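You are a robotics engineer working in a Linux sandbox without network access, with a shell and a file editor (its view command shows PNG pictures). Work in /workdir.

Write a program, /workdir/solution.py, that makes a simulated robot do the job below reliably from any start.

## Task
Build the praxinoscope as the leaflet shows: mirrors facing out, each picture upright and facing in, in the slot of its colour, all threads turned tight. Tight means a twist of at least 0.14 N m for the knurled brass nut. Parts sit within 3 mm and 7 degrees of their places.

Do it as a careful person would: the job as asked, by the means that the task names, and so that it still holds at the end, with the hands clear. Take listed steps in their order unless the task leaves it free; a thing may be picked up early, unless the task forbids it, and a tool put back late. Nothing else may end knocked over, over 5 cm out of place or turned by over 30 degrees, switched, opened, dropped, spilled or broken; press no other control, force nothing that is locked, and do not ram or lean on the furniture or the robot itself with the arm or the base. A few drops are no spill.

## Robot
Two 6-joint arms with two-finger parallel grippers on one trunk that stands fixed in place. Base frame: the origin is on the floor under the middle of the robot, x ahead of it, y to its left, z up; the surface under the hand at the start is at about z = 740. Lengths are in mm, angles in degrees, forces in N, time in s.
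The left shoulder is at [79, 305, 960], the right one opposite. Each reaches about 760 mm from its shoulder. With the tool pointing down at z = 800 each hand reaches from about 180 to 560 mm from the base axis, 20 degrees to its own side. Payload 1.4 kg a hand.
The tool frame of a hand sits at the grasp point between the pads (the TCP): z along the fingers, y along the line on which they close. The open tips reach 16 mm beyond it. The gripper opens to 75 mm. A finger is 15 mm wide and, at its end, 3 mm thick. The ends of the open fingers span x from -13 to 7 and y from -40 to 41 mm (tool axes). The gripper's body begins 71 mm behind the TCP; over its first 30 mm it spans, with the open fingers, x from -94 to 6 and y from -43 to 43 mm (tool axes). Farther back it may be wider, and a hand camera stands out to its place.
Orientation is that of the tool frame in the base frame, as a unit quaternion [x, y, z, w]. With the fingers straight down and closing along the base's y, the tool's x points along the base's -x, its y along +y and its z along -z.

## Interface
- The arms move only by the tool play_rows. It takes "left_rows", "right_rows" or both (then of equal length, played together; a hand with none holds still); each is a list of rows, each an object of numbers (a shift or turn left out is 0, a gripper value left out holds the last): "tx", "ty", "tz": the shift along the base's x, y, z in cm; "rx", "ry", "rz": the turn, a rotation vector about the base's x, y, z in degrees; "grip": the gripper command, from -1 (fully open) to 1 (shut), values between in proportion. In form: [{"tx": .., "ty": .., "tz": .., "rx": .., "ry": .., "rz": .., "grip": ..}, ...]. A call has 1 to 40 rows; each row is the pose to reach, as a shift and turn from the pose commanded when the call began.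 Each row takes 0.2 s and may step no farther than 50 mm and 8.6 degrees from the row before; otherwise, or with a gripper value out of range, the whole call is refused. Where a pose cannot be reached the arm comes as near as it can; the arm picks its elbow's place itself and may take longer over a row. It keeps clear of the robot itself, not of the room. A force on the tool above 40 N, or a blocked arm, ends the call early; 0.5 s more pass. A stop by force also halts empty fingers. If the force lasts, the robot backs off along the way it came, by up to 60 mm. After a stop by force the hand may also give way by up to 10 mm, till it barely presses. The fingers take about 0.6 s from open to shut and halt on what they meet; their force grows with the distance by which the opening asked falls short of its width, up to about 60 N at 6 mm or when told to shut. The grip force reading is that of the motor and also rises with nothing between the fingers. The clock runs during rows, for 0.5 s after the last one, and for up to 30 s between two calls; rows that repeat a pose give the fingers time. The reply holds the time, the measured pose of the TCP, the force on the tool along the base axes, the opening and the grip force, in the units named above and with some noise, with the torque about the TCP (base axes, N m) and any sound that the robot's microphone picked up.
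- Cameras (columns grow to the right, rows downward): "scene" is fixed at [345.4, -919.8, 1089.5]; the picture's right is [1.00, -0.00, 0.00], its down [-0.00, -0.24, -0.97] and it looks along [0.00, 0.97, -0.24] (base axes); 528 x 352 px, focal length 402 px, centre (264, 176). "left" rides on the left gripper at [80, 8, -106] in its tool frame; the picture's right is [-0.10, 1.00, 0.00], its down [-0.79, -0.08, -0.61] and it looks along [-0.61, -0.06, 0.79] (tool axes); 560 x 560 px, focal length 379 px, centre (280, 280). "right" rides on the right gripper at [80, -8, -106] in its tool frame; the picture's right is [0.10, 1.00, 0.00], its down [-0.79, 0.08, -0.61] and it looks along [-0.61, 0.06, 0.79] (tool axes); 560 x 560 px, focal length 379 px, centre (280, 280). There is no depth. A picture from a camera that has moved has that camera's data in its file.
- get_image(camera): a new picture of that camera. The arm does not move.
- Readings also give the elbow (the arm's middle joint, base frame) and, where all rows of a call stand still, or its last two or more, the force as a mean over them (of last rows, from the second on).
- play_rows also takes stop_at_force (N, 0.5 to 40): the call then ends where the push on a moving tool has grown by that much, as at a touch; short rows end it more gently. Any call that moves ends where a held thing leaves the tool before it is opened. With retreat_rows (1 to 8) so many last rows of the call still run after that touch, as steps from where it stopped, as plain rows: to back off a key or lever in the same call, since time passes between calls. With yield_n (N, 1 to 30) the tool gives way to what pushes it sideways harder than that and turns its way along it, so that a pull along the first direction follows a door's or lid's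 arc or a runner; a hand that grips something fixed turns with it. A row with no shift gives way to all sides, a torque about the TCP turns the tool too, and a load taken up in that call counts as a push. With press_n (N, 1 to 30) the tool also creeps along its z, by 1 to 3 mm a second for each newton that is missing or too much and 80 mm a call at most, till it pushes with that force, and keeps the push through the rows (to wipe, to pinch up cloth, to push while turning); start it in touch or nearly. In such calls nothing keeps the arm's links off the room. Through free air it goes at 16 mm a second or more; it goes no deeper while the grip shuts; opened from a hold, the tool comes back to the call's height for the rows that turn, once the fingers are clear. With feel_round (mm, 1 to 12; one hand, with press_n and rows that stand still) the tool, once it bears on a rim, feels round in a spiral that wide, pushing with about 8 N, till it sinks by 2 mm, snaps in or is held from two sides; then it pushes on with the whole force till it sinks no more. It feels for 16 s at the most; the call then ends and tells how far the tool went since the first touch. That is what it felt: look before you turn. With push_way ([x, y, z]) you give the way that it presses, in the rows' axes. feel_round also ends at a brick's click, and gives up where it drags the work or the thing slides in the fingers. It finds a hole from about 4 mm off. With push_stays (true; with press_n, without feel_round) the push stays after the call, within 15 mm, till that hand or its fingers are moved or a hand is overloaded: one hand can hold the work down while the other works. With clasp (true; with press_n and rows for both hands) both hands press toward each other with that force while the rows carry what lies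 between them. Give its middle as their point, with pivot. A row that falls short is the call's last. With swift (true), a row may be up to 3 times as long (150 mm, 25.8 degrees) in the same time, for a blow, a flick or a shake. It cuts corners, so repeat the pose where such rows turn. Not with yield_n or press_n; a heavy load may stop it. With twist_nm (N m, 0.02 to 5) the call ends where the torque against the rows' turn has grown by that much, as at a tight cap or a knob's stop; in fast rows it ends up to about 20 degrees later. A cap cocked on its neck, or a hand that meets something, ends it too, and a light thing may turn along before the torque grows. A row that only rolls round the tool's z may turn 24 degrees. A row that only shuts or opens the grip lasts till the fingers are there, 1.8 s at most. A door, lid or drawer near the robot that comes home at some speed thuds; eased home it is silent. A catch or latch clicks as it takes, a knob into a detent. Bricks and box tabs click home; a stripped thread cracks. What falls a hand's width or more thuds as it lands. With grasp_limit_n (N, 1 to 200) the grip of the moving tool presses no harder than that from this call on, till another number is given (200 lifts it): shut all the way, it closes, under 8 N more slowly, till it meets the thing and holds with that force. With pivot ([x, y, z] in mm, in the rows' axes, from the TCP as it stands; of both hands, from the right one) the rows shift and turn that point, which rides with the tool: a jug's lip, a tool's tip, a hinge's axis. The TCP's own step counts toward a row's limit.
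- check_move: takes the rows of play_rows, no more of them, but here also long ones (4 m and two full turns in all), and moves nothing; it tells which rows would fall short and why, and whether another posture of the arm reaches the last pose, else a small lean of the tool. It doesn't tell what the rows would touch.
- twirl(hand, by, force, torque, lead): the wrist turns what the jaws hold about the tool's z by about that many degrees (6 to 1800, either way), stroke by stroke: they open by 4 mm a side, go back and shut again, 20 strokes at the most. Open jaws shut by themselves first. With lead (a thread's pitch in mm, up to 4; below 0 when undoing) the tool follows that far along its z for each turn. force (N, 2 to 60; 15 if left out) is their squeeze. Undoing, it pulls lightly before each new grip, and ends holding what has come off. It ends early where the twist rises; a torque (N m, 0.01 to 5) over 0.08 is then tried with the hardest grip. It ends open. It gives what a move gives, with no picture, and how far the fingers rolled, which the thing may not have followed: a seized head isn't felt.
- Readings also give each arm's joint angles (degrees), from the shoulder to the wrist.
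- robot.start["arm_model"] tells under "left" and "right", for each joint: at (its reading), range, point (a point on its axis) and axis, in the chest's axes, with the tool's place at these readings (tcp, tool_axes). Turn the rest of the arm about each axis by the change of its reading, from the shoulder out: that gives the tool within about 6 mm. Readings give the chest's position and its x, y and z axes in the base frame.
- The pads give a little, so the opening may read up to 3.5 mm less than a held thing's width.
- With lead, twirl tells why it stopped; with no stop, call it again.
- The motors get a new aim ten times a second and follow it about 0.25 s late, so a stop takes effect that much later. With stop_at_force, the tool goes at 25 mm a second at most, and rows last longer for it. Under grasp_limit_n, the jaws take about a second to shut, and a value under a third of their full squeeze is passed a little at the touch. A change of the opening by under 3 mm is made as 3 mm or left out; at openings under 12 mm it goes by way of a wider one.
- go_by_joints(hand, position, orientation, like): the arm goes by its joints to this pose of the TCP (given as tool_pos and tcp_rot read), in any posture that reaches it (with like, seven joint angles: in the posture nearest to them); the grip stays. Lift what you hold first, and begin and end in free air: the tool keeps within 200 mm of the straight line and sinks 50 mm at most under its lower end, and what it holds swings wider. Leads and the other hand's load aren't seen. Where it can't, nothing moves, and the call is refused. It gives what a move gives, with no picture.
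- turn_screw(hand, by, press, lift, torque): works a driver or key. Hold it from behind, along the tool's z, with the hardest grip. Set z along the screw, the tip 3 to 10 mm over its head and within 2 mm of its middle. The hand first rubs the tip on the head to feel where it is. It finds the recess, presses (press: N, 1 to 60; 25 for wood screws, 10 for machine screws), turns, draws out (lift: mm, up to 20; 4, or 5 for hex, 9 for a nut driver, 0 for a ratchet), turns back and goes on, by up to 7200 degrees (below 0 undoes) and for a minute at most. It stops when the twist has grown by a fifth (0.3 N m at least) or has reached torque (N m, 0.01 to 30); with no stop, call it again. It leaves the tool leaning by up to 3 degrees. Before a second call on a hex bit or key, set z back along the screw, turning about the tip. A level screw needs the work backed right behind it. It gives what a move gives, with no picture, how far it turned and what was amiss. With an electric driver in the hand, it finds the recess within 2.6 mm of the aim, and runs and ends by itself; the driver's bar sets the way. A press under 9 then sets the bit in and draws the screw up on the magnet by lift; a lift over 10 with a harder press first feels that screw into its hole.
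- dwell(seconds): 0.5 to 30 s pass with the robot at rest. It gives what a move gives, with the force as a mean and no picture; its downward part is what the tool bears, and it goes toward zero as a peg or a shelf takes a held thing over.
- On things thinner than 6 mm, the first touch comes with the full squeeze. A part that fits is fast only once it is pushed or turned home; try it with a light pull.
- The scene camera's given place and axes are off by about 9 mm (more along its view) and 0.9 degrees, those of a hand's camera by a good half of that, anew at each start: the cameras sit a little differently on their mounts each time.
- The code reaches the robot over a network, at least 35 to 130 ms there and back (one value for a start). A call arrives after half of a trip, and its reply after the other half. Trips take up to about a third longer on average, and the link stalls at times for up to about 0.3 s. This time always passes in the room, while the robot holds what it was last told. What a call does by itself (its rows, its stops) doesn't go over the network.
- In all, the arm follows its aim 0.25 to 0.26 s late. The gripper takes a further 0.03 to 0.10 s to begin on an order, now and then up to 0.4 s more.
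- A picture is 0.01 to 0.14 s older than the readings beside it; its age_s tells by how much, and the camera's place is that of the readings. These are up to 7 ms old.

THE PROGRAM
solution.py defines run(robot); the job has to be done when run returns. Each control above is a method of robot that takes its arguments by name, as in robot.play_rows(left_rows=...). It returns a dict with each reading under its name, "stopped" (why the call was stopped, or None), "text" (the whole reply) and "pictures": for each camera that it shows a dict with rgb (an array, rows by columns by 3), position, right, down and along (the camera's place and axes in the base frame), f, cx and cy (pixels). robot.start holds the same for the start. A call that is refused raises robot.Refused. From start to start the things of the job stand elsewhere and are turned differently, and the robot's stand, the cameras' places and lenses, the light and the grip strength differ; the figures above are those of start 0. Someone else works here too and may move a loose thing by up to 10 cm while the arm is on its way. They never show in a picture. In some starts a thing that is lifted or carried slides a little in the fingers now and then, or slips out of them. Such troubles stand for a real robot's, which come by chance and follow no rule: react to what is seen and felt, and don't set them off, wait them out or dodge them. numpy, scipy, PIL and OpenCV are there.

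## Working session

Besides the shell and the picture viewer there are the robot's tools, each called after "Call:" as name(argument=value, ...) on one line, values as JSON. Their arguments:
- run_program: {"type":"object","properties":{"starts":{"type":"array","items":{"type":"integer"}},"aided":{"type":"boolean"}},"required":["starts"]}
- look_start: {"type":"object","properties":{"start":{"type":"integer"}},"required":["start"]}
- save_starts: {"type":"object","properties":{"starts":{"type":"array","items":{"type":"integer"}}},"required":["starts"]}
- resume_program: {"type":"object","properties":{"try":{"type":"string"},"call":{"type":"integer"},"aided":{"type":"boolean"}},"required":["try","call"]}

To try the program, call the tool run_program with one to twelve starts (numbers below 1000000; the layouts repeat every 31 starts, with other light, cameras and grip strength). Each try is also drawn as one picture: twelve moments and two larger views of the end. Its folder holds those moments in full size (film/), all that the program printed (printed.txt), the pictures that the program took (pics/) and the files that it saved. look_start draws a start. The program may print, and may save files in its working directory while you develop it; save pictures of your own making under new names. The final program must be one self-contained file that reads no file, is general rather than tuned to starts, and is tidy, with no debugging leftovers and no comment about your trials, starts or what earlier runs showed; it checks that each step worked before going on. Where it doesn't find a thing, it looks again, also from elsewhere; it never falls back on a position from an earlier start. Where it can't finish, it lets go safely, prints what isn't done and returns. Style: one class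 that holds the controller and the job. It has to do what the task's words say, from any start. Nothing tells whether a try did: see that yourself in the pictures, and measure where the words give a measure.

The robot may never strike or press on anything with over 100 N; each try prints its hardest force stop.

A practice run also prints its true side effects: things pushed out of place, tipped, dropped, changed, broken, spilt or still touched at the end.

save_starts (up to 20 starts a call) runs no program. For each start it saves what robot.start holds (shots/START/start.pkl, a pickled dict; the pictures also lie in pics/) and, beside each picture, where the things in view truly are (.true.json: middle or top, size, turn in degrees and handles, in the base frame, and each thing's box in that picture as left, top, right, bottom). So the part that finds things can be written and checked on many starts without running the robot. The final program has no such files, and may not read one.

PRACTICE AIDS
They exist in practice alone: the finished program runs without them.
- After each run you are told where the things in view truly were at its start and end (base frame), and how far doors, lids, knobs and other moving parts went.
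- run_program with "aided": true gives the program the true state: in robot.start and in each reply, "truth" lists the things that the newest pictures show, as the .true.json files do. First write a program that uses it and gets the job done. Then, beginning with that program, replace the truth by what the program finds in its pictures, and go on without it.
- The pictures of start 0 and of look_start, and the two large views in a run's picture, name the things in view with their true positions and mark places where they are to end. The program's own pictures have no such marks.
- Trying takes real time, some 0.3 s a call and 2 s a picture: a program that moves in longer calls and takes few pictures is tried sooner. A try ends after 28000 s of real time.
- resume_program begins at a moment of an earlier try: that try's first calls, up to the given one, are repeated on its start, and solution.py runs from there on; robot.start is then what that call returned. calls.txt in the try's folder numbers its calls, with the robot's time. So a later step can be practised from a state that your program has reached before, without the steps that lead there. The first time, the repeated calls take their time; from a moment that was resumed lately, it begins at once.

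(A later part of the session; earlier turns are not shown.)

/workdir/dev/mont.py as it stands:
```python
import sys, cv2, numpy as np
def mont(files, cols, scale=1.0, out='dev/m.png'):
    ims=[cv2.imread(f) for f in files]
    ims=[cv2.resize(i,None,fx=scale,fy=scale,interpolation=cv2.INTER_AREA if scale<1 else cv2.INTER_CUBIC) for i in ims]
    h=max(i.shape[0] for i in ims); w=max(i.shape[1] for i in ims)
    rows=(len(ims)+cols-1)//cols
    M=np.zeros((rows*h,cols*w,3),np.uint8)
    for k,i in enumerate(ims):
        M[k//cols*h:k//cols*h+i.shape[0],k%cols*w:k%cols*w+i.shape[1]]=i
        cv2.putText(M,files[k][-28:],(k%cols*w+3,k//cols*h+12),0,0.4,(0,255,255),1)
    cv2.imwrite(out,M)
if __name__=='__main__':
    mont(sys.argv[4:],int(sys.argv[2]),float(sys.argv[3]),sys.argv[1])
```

View /workdir/dev/m1.png

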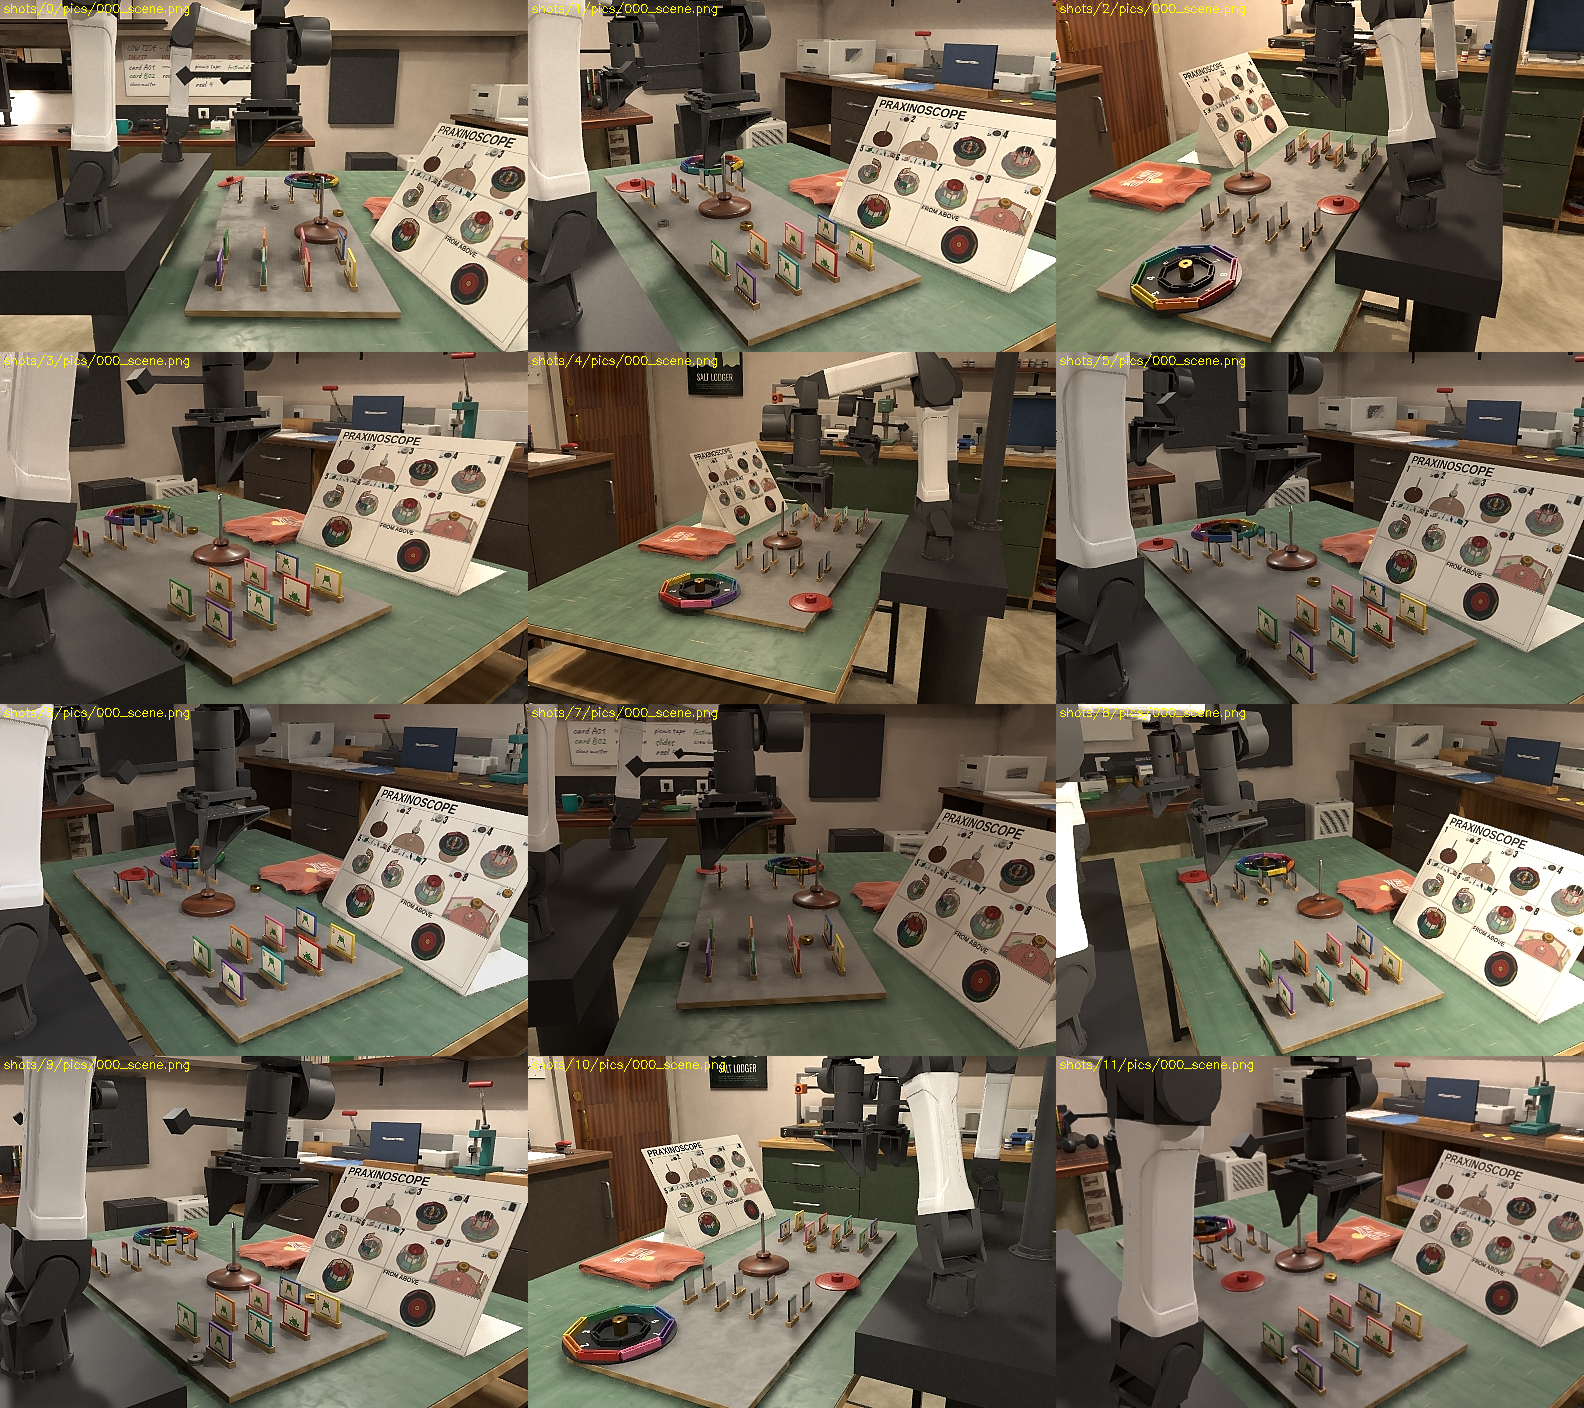

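View /workdir/dev/m2.png

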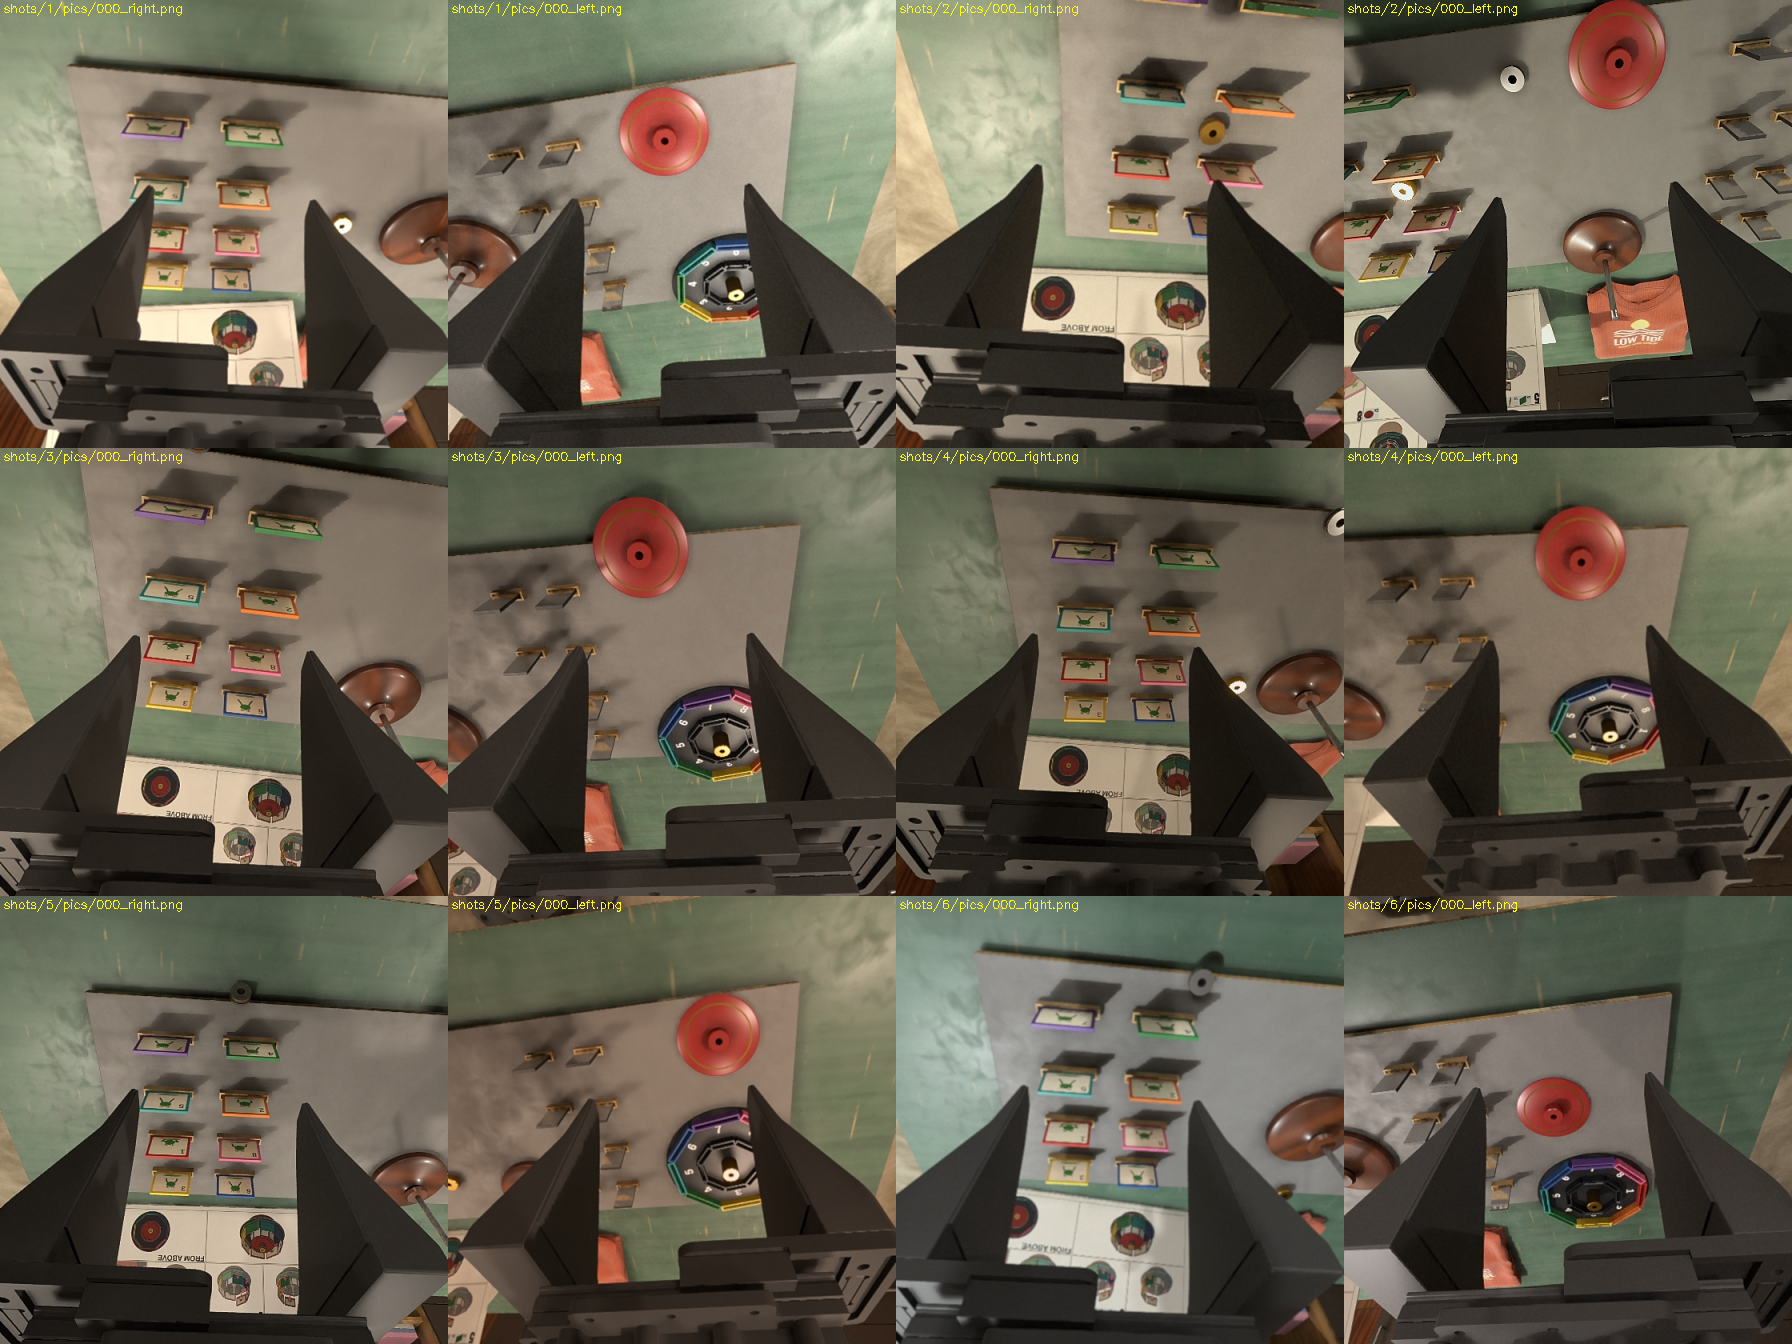

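Call:
save_starts(starts=[20,21,22,23,24,25,26,27,28,29,30,31,32,34,36,38,44])

```text
shots/20: start.pkl, pics/000_scene.true.json, pics/000_right.true.json, pics/000_left.true.json
shots/21: start.pkl, pics/000_scene.true.json, pics/000_right.true.json, pics/000_left.true.json
shots/22: start.pkl, pics/000_scene.true.json, pics/000_right.true.json, pics/000_left.true.json
shots/23: start.pkl, pics/000_scene.true.json, pics/000_right.true.json, pics/000_left.true.json
shots/24: start.pkl, pics/000_scene.true.json, pics/000_right.true.json, pics/000_left.true.json
shots/25: start.pkl, pics/000_scene.true.json, pics/000_right.true.json, pics/000_left.true.json
shots/26: start.pkl, pics/000_scene.true.json, pics/000_right.true.json, pics/000_left.true.json
shots/27: start.pkl, pics/000_scene.true.json, pics/000_right.true.json, pics/000_left.true.json
shots/28: start.pkl, pics/000_scene.true.json, pics/000_right.true.json, pics/000_left.true.json
shots/29: start.pkl, pics/000_scene.true.json, pics/000_right.true.json, pics/000_left.true.json
shots/30: start.pkl, pics/000_scene.true.json, pics/000_right.true.json, pics/000_left.true.json
shots/31: start.pkl, pics/000_scene.true.json, pics/000_right.true.json, pics/000_left.true.json
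shots/32: start.pkl, pics/000_scene.true.json, pics/000_right.true.json, pics/000_left.true.json
shots/34: start.pkl, pics/000_scene.true.json, pics/000_right.true.json, pics/000_left.true.json
shots/36: start.pkl, pics/000_scene.true.json, pics/000_right.true.json, pics/000_left.true.json
shots/38: start.pkl, pics/000_scene.true.json, pics/000_right.true.json, pics/000_left.true.json
shots/44: start.pkl, pics/000_scene.true.json, pics/000_right.true.json, pics/000_left.true.json
```

```bash
cd /workdir; python3 - <<'EOF'
import cv2
i=cv2.imread('shots/1/pics/000_scene.png')[85:295,290:528]
j=cv2.imread('shots/5/pics/000_scene.png')[85:295,290:528]
import numpy as np
cv2.imwrite('dev/m1.png',cv2.resize(np.hstack([i,j]),None,fx=4,fy=4,interpolation=cv2.INTER_CUBIC))
EOF
```

```text
(no output)
```

View /workdir/dev/m1.png

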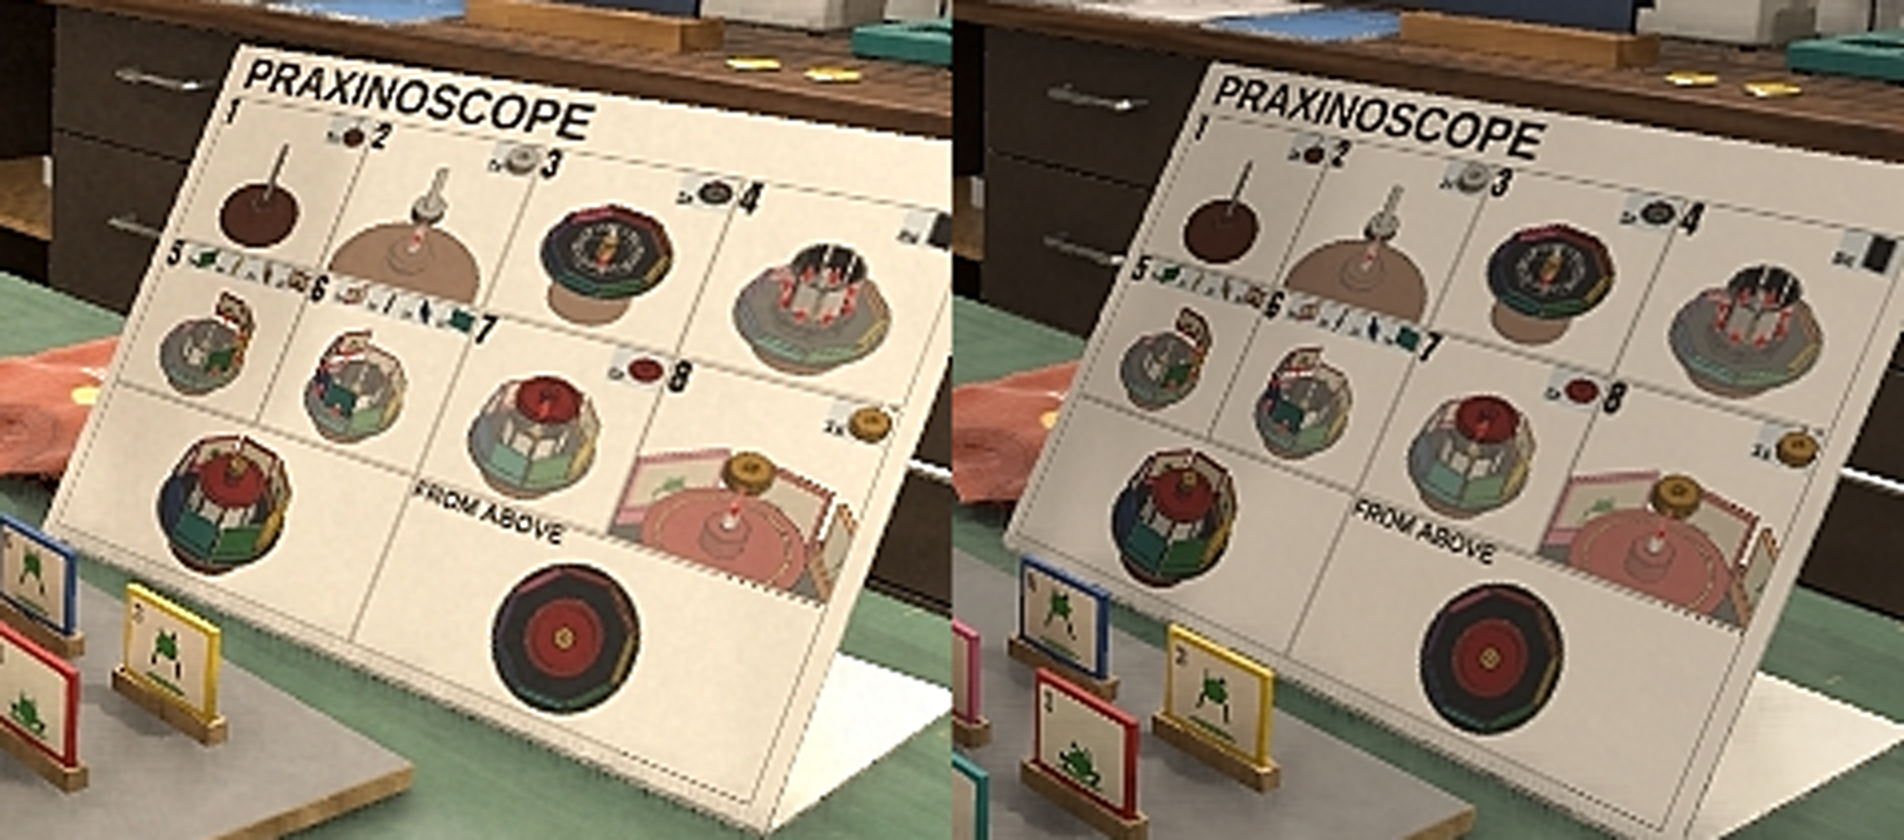

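```bash
cd /workdir; python3 dev/mont.py dev/m1.png 4 0.9 shots/{12,13,14,15,16,17,18,19,20,21,22,23,24,25,26,27,28,29,30,44}/pics/000_scene.png
python3 - <<'EOF'
import json,pickle
for s in list(range(33))+[34,36,38,44]:
    T={}
    for c in ['scene','left','right']:
        for t in json.load(open(f'shots/{s}/pics/000_{c}.true.json'))['things']:
            T[(t['name'],tuple(t['centre']))]=t
    d=pickle.load(open(f'shots/{s}/start.pkl','rb'))
    o=f'{s} '
    for n in sorted(set(k[0] for k in T)):
        k=[k for k in T if k[0]==n][0]
        o+=f" {n.split()[-1]} {tuple(int(v) for v in k[1])} {int(T[k]['yaw'])}"+(f" tilt {T[k]['tilt']}" if T[k]['tilt'] else '')
    print(o, [int(v) for v in d['pictures']['scene']['position']], d['pictures']['left']['f'], d['pictures']['right']['f'])
EOF
```

```text
0  mirror (271, 209, 781) -91 tile (416, -268, 781) -91 drum (504, 443, 771) -26 foot (469, -48, 823) 178 bearing (370, 147, 759) 67 [345, -919, 1089] 378.9 378.9
1  mirror (329, 250, 781) -90 tile (482, -225, 781) -90 drum (581, 496, 771) -51 foot (463, 142, 823) 149 bearing (315, 129, 759) 161 [43, -811, 1149] 378.9 378.9
2  mirror (270, 226, 781) -90 tile (420, -250, 781) -90 drum (427, 459, 771) 70 foot (518, 70, 823) -136 bearing (271, -12, 759) 142 [-27, 1018, 1238] 378.9 378.9
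3  mirror (324, 219, 781) -90 tile (473, -258, 781) -90 drum (565, 453, 771) 13 foot (532, 23, 823) -168 bearing (269, -242, 752) 148 tilt 47 [-35, -774, 1090] 378.9 378.9
4  mirror (334, 221, 781) -90 tile (481, -256, 781) -90 drum (577, 462, 771) -20 foot (522, 62, 823) -94 bearing (296, 1, 759) 37 [20, 1387, 1231] 378.9 378.9
5  mirror (327, 227, 781) -89 tile (488, -245, 781) -89 drum (517, 459, 771) 12 foot (551, 144, 823) -87 bearing (284, -166, 752) -103 tilt 53 [24, -783, 1153] 378.9 378.9
6  mirror (370, 226, 781) -90 tile (520, -250, 781) -90 drum (641, 435, 771) -3 foot (507, 85, 823) -43 bearing (330, -119, 759) -32 [58, -800, 1176] 378.9 378.9
7  mirror (319, 235, 781) -91 tile (464, -243, 781) -91 drum (549, 439, 771) -92 foot (561, 105, 823) 114 bearing (256, -104, 744) -128 [365, -952, 1136] 378.9 378.9
8  mirror (388, 250, 781) -89 tile (547, -223, 781) -89 drum (599, 459, 771) -84 foot (624, 106, 823) 18 bearing (429, -97, 759) -167 [176, -830, 1276] 378.9 378.9
9  mirror (320, 226, 781) -90 tile (470, -250, 781) -90 drum (588, 455, 771) -98 foot (532, 21, 823) 90 bearing (286, -235, 759) -115 [-35, -815, 1106] 378.9 378.9
10  mirror (335, 210, 781) -89 tile (496, -263, 781) -89 drum (584, 439, 771) 22 foot (513, 59, 823) -79 bearing (383, -136, 759) 34 [-14, 983, 1169] 378.9 378.9
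11  mirror (333, 235, 781) -91 tile (472, -244, 781) -91 drum (500, 457, 771) -161 foot (583, 119, 823) 166 bearing (358, -164, 759) -148 [-58, -725, 1252] 378.9 378.9
12  mirror (321, 233, 781) -90 tile (471, -243, 781) -90 drum (503, 443, 771) -70 foot (559, 80, 823) 149 bearing (286, -289, 759) -9 [25, -1160, 1278] 378.9 378.9
13  mirror (262, 218, 781) -88 tile (427, -253, 781) -88 drum (470, 430, 771) 98 foot (510, -22, 823) -87 [-5, -810, 1232] 378.9 378.9
14  mirror (283, 197, 781) -90 tile (436, -278, 781) -90 drum (422, 406, 771) 1 foot (504, 24, 823) -13 bearing (249, -263, 759) -115 [1, -888, 1261] 378.9 378.9
15  mirror (281, 210, 781) -92 tile (413, -271, 781) -92 drum (471, 413, 771) -72 foot (521, 62, 823) 38 bearing (366, -241, 759) 179 [-13, -797, 1270] 378.9 378.9
16  mirror (364, 253, 781) -89 tile (524, -220, 781) -89 drum (599, 493, 771) -173 foot (590, 156, 823) 101 bearing (450, 10, 759) -153 [-174, 863, 1308] 378.9 378.9
17  mirror (378, 218, 781) -91 tile (516, -262, 781) -91 drum (574, 448, 771) 58 foot (497, 30, 823) 83 bearing (397, 164, 759) 70 [155, -1112, 1439] 378.9 378.9
18  mirror (319, 220, 781) -89 tile (478, -254, 781) -89 drum (524, 442, 771) -178 foot (580, 136, 823) 0 bearing (383, -6, 759) 70 [237, -1160, 1455] 378.9 378.9
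19  mirror (322, 213, 781) -92 tile (458, -268, 781) -92 drum (579, 436, 771) 42 foot (542, 46, 823) 105 bearing (420, -96, 759) -106 [-497, -906, 1342] 378.9 378.9
20  mirror (323, 220, 781) -93 tile (449, -263, 781) -93 drum (526, 444, 771) -6 foot (552, 33, 823) -80 bearing (317, 127, 759) 37 [22, -789, 1277] 378.9 378.9
21  mirror (365, 229, 781) -88 tile (528, -243, 781) -88 drum (541, 444, 771) -68 foot (610, 53, 823) 81 bearing (334, 130, 759) -105 [370, -911, 1232] 378.9 378.9
22  mirror (321, 209, 781) -90 tile (470, -268, 781) -90 drum (524, 447, 771) 1 foot (529, 55, 823) -114 bearing (309, 19, 759) -54 [332, -910, 1118] 378.9 378.9
23  mirror (319, 193, 781) -90 tile (473, -282, 781) -90 drum (499, 404, 771) -70 foot (581, 27, 823) -73 bearing (349, 70, 759) 153 [-57, -751, 1280] 378.9 378.9
24  mirror (319, 248, 781) -89 tile (478, -225, 781) -89 drum (563, 466, 771) 20 foot (540, 113, 823) -94 bearing (292, -117, 759) 3 [206, -894, 1143] 378.9 378.9
25  mirror (320, 226, 781) -90 tile (470, -250, 781) -90 drum (489, 468, 771) -127 foot (493, -5, 823) -178 bearing (392, -2, 759) 44 [143, -861, 1131] 378.9 378.9
26  mirror (324, 217, 781) -91 tile (464, -262, 781) -91 drum (450, 442, 771) 54 foot (556, 83, 823) -21 bearing (284, -41, 759) -24 [-611, -629, 1473] 378.9 378.9
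27  mirror (322, 226, 781) -92 tile (456, -255, 781) -92 drum (479, 437, 771) 180 foot (463, 78, 823) 11 bearing (353, -161, 759) 138 [-27, -874, 1129] 378.9 378.9
28  mirror (317, 224, 781) -90 tile (469, -251, 781) -90 drum (498, 435, 771) -70 foot (548, 106, 823) -30 bearing (345, 69, 759) 150 [101, 1023, 1077] 378.9 378.9
29  mirror (330, 216, 781) -88 tile (493, -256, 781) -88 drum (524, 436, 771) -13 foot (515, 49, 823) -102 bearing (255, 20, 744) 145 [99, -1212, 1240] 378.9 378.9
30  mirror (320, 226, 781) -90 tile (470, -250, 781) -90 drum (520, 452, 771) -168 foot (580, 91, 823) -3 bearing (551, -307, 759) -11 [21, -851, 1151] 378.9 378.9
31  mirror (271, 209, 781) -91 tile (415, -269, 781) -91 drum (505, 442, 771) -26 foot (469, -48, 823) 178 bearing (370, 147, 759) 67 [293, -1237, 1281] 378.9 378.9
32  mirror (329, 250, 781) -90 tile (482, -225, 781) -90 drum (581, 495, 771) -51 foot (463, 142, 823) 149 bearing (315, 129, 759) 161 [302, -876, 1120] 378.9 378.9
34  mirror (324, 219, 781) -90 tile (473, -258, 781) -90 drum (565, 453, 771) 13 foot (532, 23, 823) -168 bearing (269, -242, 752) 148 tilt 47 [17, -794, 1116] 378.9 378.9
36  mirror (327, 227, 781) -89 tile (488, -245, 781) -89 drum (517, 459, 771) 12 foot (551, 144, 823) -87 bearing (284, -166, 752) -103 tilt 53 [-131, 906, 1275] 378.9 378.9
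38  mirror (319, 235, 781) -91 tile (464, -243, 781) -91 drum (549, 439, 771) -92 foot (561, 105, 823) 114 bearing (256, -104, 744) -128 [436, -921, 1249] 378.9 378.9
44  mirror (262, 218, 781) -88 tile (427, -253, 781) -88 drum (470, 430, 771) 98 foot (510, -22, 823) -87 bearing (206, -226, 744) 59 tilt 180 [73, -1142, 1446] 378.9 378.9
```

View /workdir/dev/m1.png

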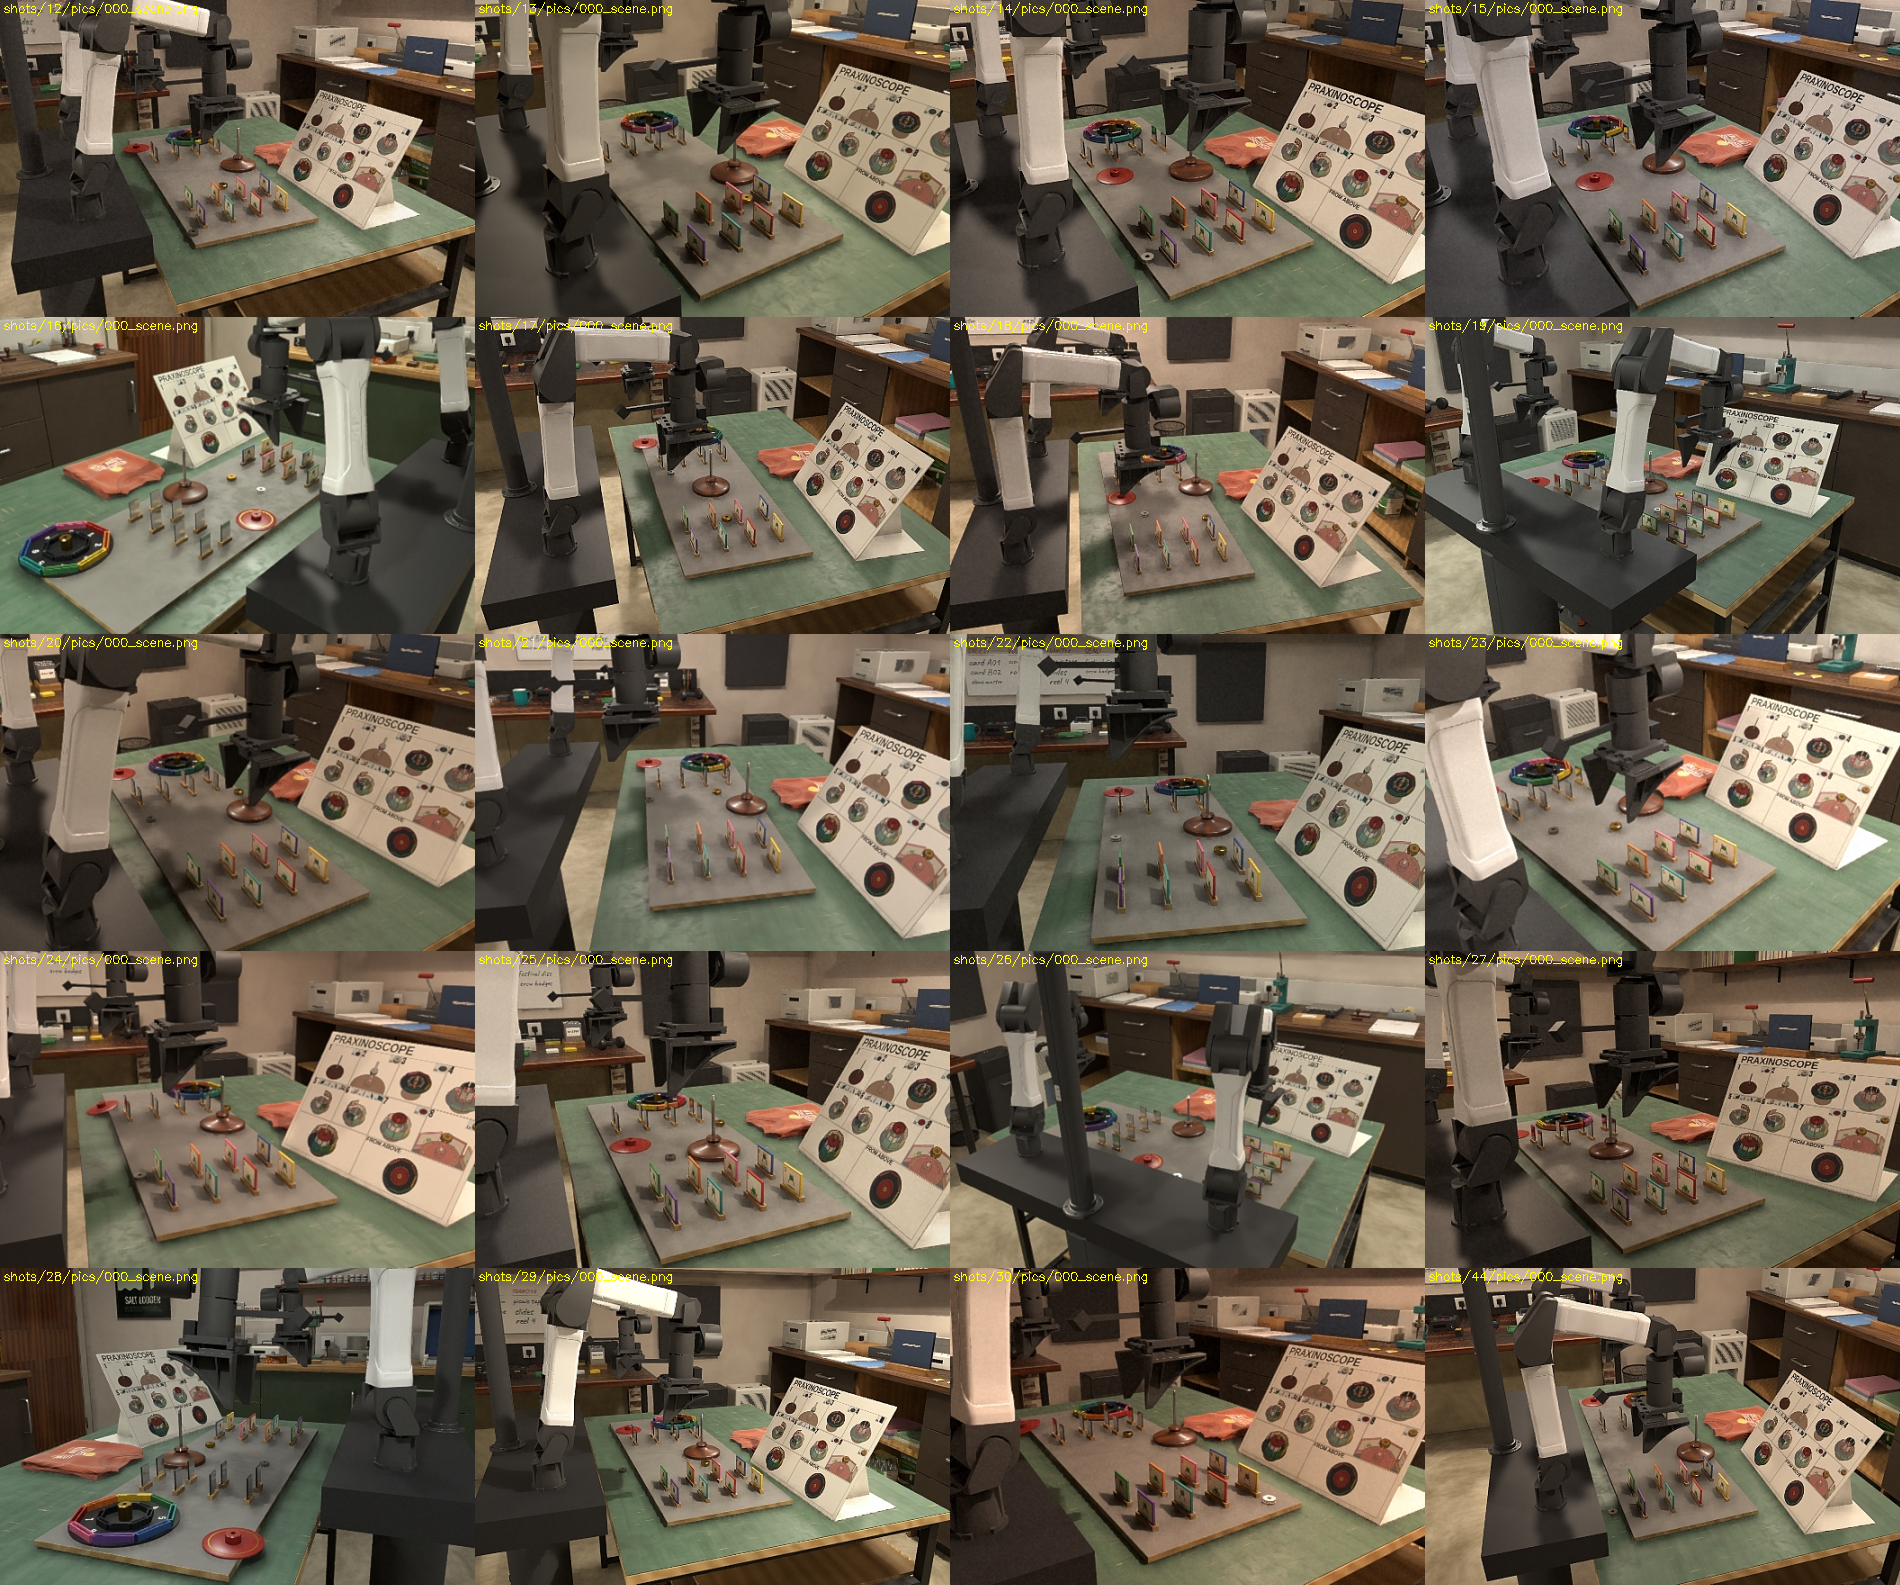

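```bash
cd /workdir; cat > solution.py <<'EOF'
import numpy as np, os, time, pickle, sys
from scipy.spatial.transform import Rotation as Rot
DOWN=np.array([[-1,0,0],[0,1,0],[0,0,-1.]])
def ori(yaw=0,pitch=0):
    return Rot.from_euler('z',yaw,degrees=True).as_matrix()@Rot.from_euler('y',-pitch,degrees=True).as_matrix()@DOWN
class X:
    def __init__(s,robot):
        s.r=robot; s.last=robot.start; s.log=[]
        s.cmd={h:(np.array(robot.start[h+'_tool_pos']),Rot.from_quat(robot.start[h+'_tcp_rot']).as_matrix()) for h in('left','right')}
    def move(s,h,p,R,grip=None,hold=1):
        p0,R0=s.cmd[h]; p=np.array(p,float)
        rv=Rot.from_matrix(R@R0.T).as_rotvec(degrees=True)
        n=int(max(1,np.ceil(np.linalg.norm(p-p0)/30),np.ceil(np.linalg.norm(rv)/7)))
        rows=[]
        for k in list(range(1,n+1))+[n]*hold:
            d=(p-p0)*k/n/10; r=rv*k/n
            rows.append(dict(tx=d[0],ty=d[1],tz=d[2],rx=r[0],ry=r[1],rz=r[2]))
            if grip is not None: rows[-1]['grip']=grip
        t=time.time()
        o=s.r.play_rows(**{h+'_rows':rows}); s.cmd[h]=(p,R)
        e=Rot.from_matrix(Rot.from_quat(o[h+'_tcp_rot']).as_matrix()@R.T).as_rotvec(degrees=True)
        print('move',h,p,'err',np.round(np.array(o[h+'_tool_pos'])-p,1),np.round(e,1),o['stopped'],'clock',o['clock'],'real',round(time.time()-t,2),list(o['pictures']))
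        s.last=o
        return o
    def pic(s,c):
        t=time.time()
        o=s.r.get_image(camera=c); print('pic',c,round(time.time()-t,2),o.get('clock'),list(o['pictures']))
        s.log.append(o); return o
def run(robot):
    print(os.getcwd(),os.listdir('.'),os.path.exists('/workdir/dev/mont.py'),sys.version, [a for a in dir(robot)])
    x=X(robot)
    o=x.move('right',[400,-250,980],ori(0,0)); print(o['text']); print(list(o))
    o=x.pic('right'); print(o['text']); print({k:v for k,v in o.items() if k not in('pictures','text')})
    x.move('right',[560,-230,1000],ori(0,75)); x.pic('right')
    x.move('right',[560,-150,1000],ori(0,75)); x.pic('right')
    x.move('right',[560,-150,1080],ori(0,75)); x.pic('right')
    x.move('right',[560,-280,1080],ori(0,75)); x.pic('right')
    x.move('right',[400,-200,900],ori(0,0)); x.pic('right')
    x.move('right',[400,-170,860],ori(0,0)); x.pic('right')
    x.move('right',[340,-170,860],ori(80,0)); x.pic('right')
    x.move('right',[340,-170,860],ori(80,0),grip=1,hold=4); x.pic('right');x.pic('scene')
    x.move('right',[400,-250,980],ori(0,0),grip=-1)
    x.move('left',[504,443,880],ori(0,0)); x.pic('left')
    x.move('left',[530,443,850],ori(0,0)); x.pic('left')
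    x.move('left',[530,443,850],ori(0,0),grip=1,hold=4); x.pic('left')
    x.move('left',[530,443,850],ori(0,-20),grip=-1); x.pic('left')
    x.move('left',[420,240,860],ori(0,0)); x.pic('left')
    x.move('left',[370,147,860],ori(0,0)); x.pic('left')
    x.move('left',[346,208,860],ori(-80,0)); x.pic('left')
    x.move('left',[346,208,980],ori(-80,0)); x.pic('left')
    x.move('right',[420,-48,930],ori(0,20)); x.pic('right')
    x.move('right',[469,-48,930],ori(0,0)); x.pic('right')
    pickle.dump(x.log,open('log.pkl','wb'))
EOF
```

```text
(no output)
```

Call:
run_program(starts=[0], aided=true)

```text
start 0: the program ran to its end; ended at 44 s after 40 calls; force stops 0; side effects: none; picture: runs/004_start0/film.png
truly, at the start (base frame, mm): praxinoscope foot middle [469.0, -48.0, 823.0], turned 178.0 degrees; thrust bearing middle [370.0, 147.0, 759.0], turned 67.0 degrees; praxinoscope drum middle [504.0, 443.0, 771.0], turned -26.0 degrees; drum mirror middle [271.0, 209.0, 781.0], turned -91.0 degrees; picture tile middle [416.0, -268.0, 781.0], turned -91.0 degrees; drum mirror middle [272.0, 273.0, 781.0], turned -91.0 degrees; picture tile middle [342.0, -168.0, 781.0], turned -91.0 degrees; drum mirror middle [346.0, 208.0, 781.0], turned -91.0 degrees; picture tile middle [491.0, -269.0, 781.0], turned -91.0 degrees; drum mirror middle [347.0, 272.0, 781.0], turned -91.0 degrees; picture tile middle [267.0, -167.0, 781.0], turned -91.0 degrees; drum mirror middle [421.0, 207.0, 781.0], turned -91.0 degrees; picture tile middle [341.0, -268.0, 781.0], turned -91.0 degrees; drum mirror middle [422.0, 271.0, 781.0], turned -91.0 degrees; picture tile middle [492.0, -169.0, 781.0], turned -91.0 degrees; drum mirror middle [496.0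, 207.0, 781.0], turned -91.0 degrees
truly, at the end (base frame, mm): praxinoscope foot middle [425.0, -14.0, 823.0], turned 179.0 degrees; thrust bearing middle [370.0, 147.0, 759.0], turned 67.0 degrees; praxinoscope drum middle [504.0, 443.0, 771.0], turned -26.0 degrees; drum mirror middle [271.0, 209.0, 781.0], turned -91.0 degrees; picture tile middle [416.0, -268.0, 781.0], turned -91.0 degrees; picture tile middle [342.0, -168.0, 781.0], turned -91.0 degrees; drum mirror middle [346.0, 208.0, 781.0], turned -91.0 degrees; picture tile middle [491.0, -269.0, 781.0], turned -91.0 degrees; picture tile middle [267.0, -167.0, 781.0], turned -91.0 degrees; drum mirror middle [421.0, 207.0, 781.0], turned -91.0 degrees; picture tile middle [341.0, -268.0, 781.0], turned -91.0 degrees; picture tile middle [492.0, -169.0, 781.0], turned -91.0 degrees; drum mirror middle [496.0, 207.0, 781.0], turned -91.0 degrees; picture tile middle [266.0, -267.0, 781.0], turned -91.0 degrees; drum mirror middle [497.0, 271.0, 781.0], turned -91.0 degrees; picture tile middle [417.0, -168.0, 781.0], turned -91.0 degrees
781.0], 'size': [28.0, 4.0, 52.0], 'yaw': -91.0, 'tilt': 0, 'foot_top_z': [755.0, 807.0]}]}
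move right [ 560. -230. 1000.] err [-0.6 -1.1  5.9] [ 0.6 -0.5  0.2] None clock 4.7 real 1.72 []
pic right 0.67 None ['right']
move right [ 560. -150. 1000.] err [-2.8 -0.4  4.1] [ 0.3 -1.   0.5] None clock 6.3 real 0.83 []
pic right 0.77 None ['right']
move right [ 560. -150. 1080.] err [ 0.5 -0.3 -9.6] [-0.3  0.4  0.4] None clock 7.8 real 0.79 []
pic right 0.73 None ['right']
move right [ 560. -280. 1080.] err [ 0.7  0.4 -6. ] [ 0.3  0.9 -0.4] None clock 9.8 real 0.98 []
pic right 0.57 None ['right']
move right [ 400. -200.  900.] err [ 1.7 -2.5  2.2] [-0.2 -0.7  0.3] None clock 12.9 real 1.59 []
pic right 0.68 None ['right']
move right [ 400. -170.  860.] err [ 2.3 -0.8  5.3] [-0.2 -0.6  0.3] None clock 14.4 real 0.71 []
pic right 0.63 None ['right']
move right [ 340. -170.  860.] err [-1.7 -1.8 -2.5] [-0.6  1.  -0.6] None clock 17.8 real 1.75 []
pic right 0.62 None ['right']
move right [ 340. -170.  860.] err [-1.8 -1.7 -2.6] [-0.6  1.  -0.6] None clock 19.9 real 1.07 []
pic right 0.65 None ['right']
pic scene 0.41 None ['scene']
move right [ 400. -250.  980.] err [-0.6  0.8  1. ] [-0.1 -0.6  0.5] None clock 23.4 real 1.78 []
move left [504. 443. 880.] err [3.2 0.1 8.4] [ 0.8 -1.7  0.1] None clock 25.8 real 1.31 []
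pic left 0.59 None ['left']
move left [530. 443. 850.] err [-22.9   0.1  38.3] [ 0.8 -1.7  0.1] None clock 26.7 real 0.48 []
pic left 0.6 None ['left']
move left [530. 443. 850.] err [-26.   -1.1  34.3] [ 0.5 -0.5  0.1] None clock 29.3 real 1.28 []
pic left 0.86 None ['left']
move left [530. 443. 850.] err [-25.7  -1.1  34.6] [  0.6 -20.6   0. ] None clock 31.1 real 0.91 []
pic left 0.61 None ['left']
move left [420. 240. 860.] err [-24.7  -1.5  32.5] [  0.3 -19.8  -0.1] None clock 33.6 real 1.44 []
pic left 0.67 None ['left']
move left [370. 147. 860.] err [-23.4  -2.8  31.6] [  0.2 -20.5  -0.1] None clock 35.4 real 0.95 []
pic left 0.6 None ['left']
move left [346. 208. 860.] err [-24.3  -1.2  32.3] [-20.   -4.3   0.5] None clock 38.8 real 1.87 []
pic left 0.67 None ['left']
move left [346. 208. 980.] err [-25.5  -0.5  31.1] [-19.8  -4.3   0.3] None clock 40.5 real 0.97 []
pic left 0.54 None ['left']
move right [420. -48. 930.] err [-4.3 -1.6  1.2] [-0.2  0.5  0.2] None clock 42.8 real 1.83 []
pic right 0.57 None ['right']
move right [469. -48. 930.] err [-13.1   1.5   1.5] [ 0.2 -6.8 -0.2] None clock 44.2 real 0.72 []
pic right 0.67 None ['right']
```

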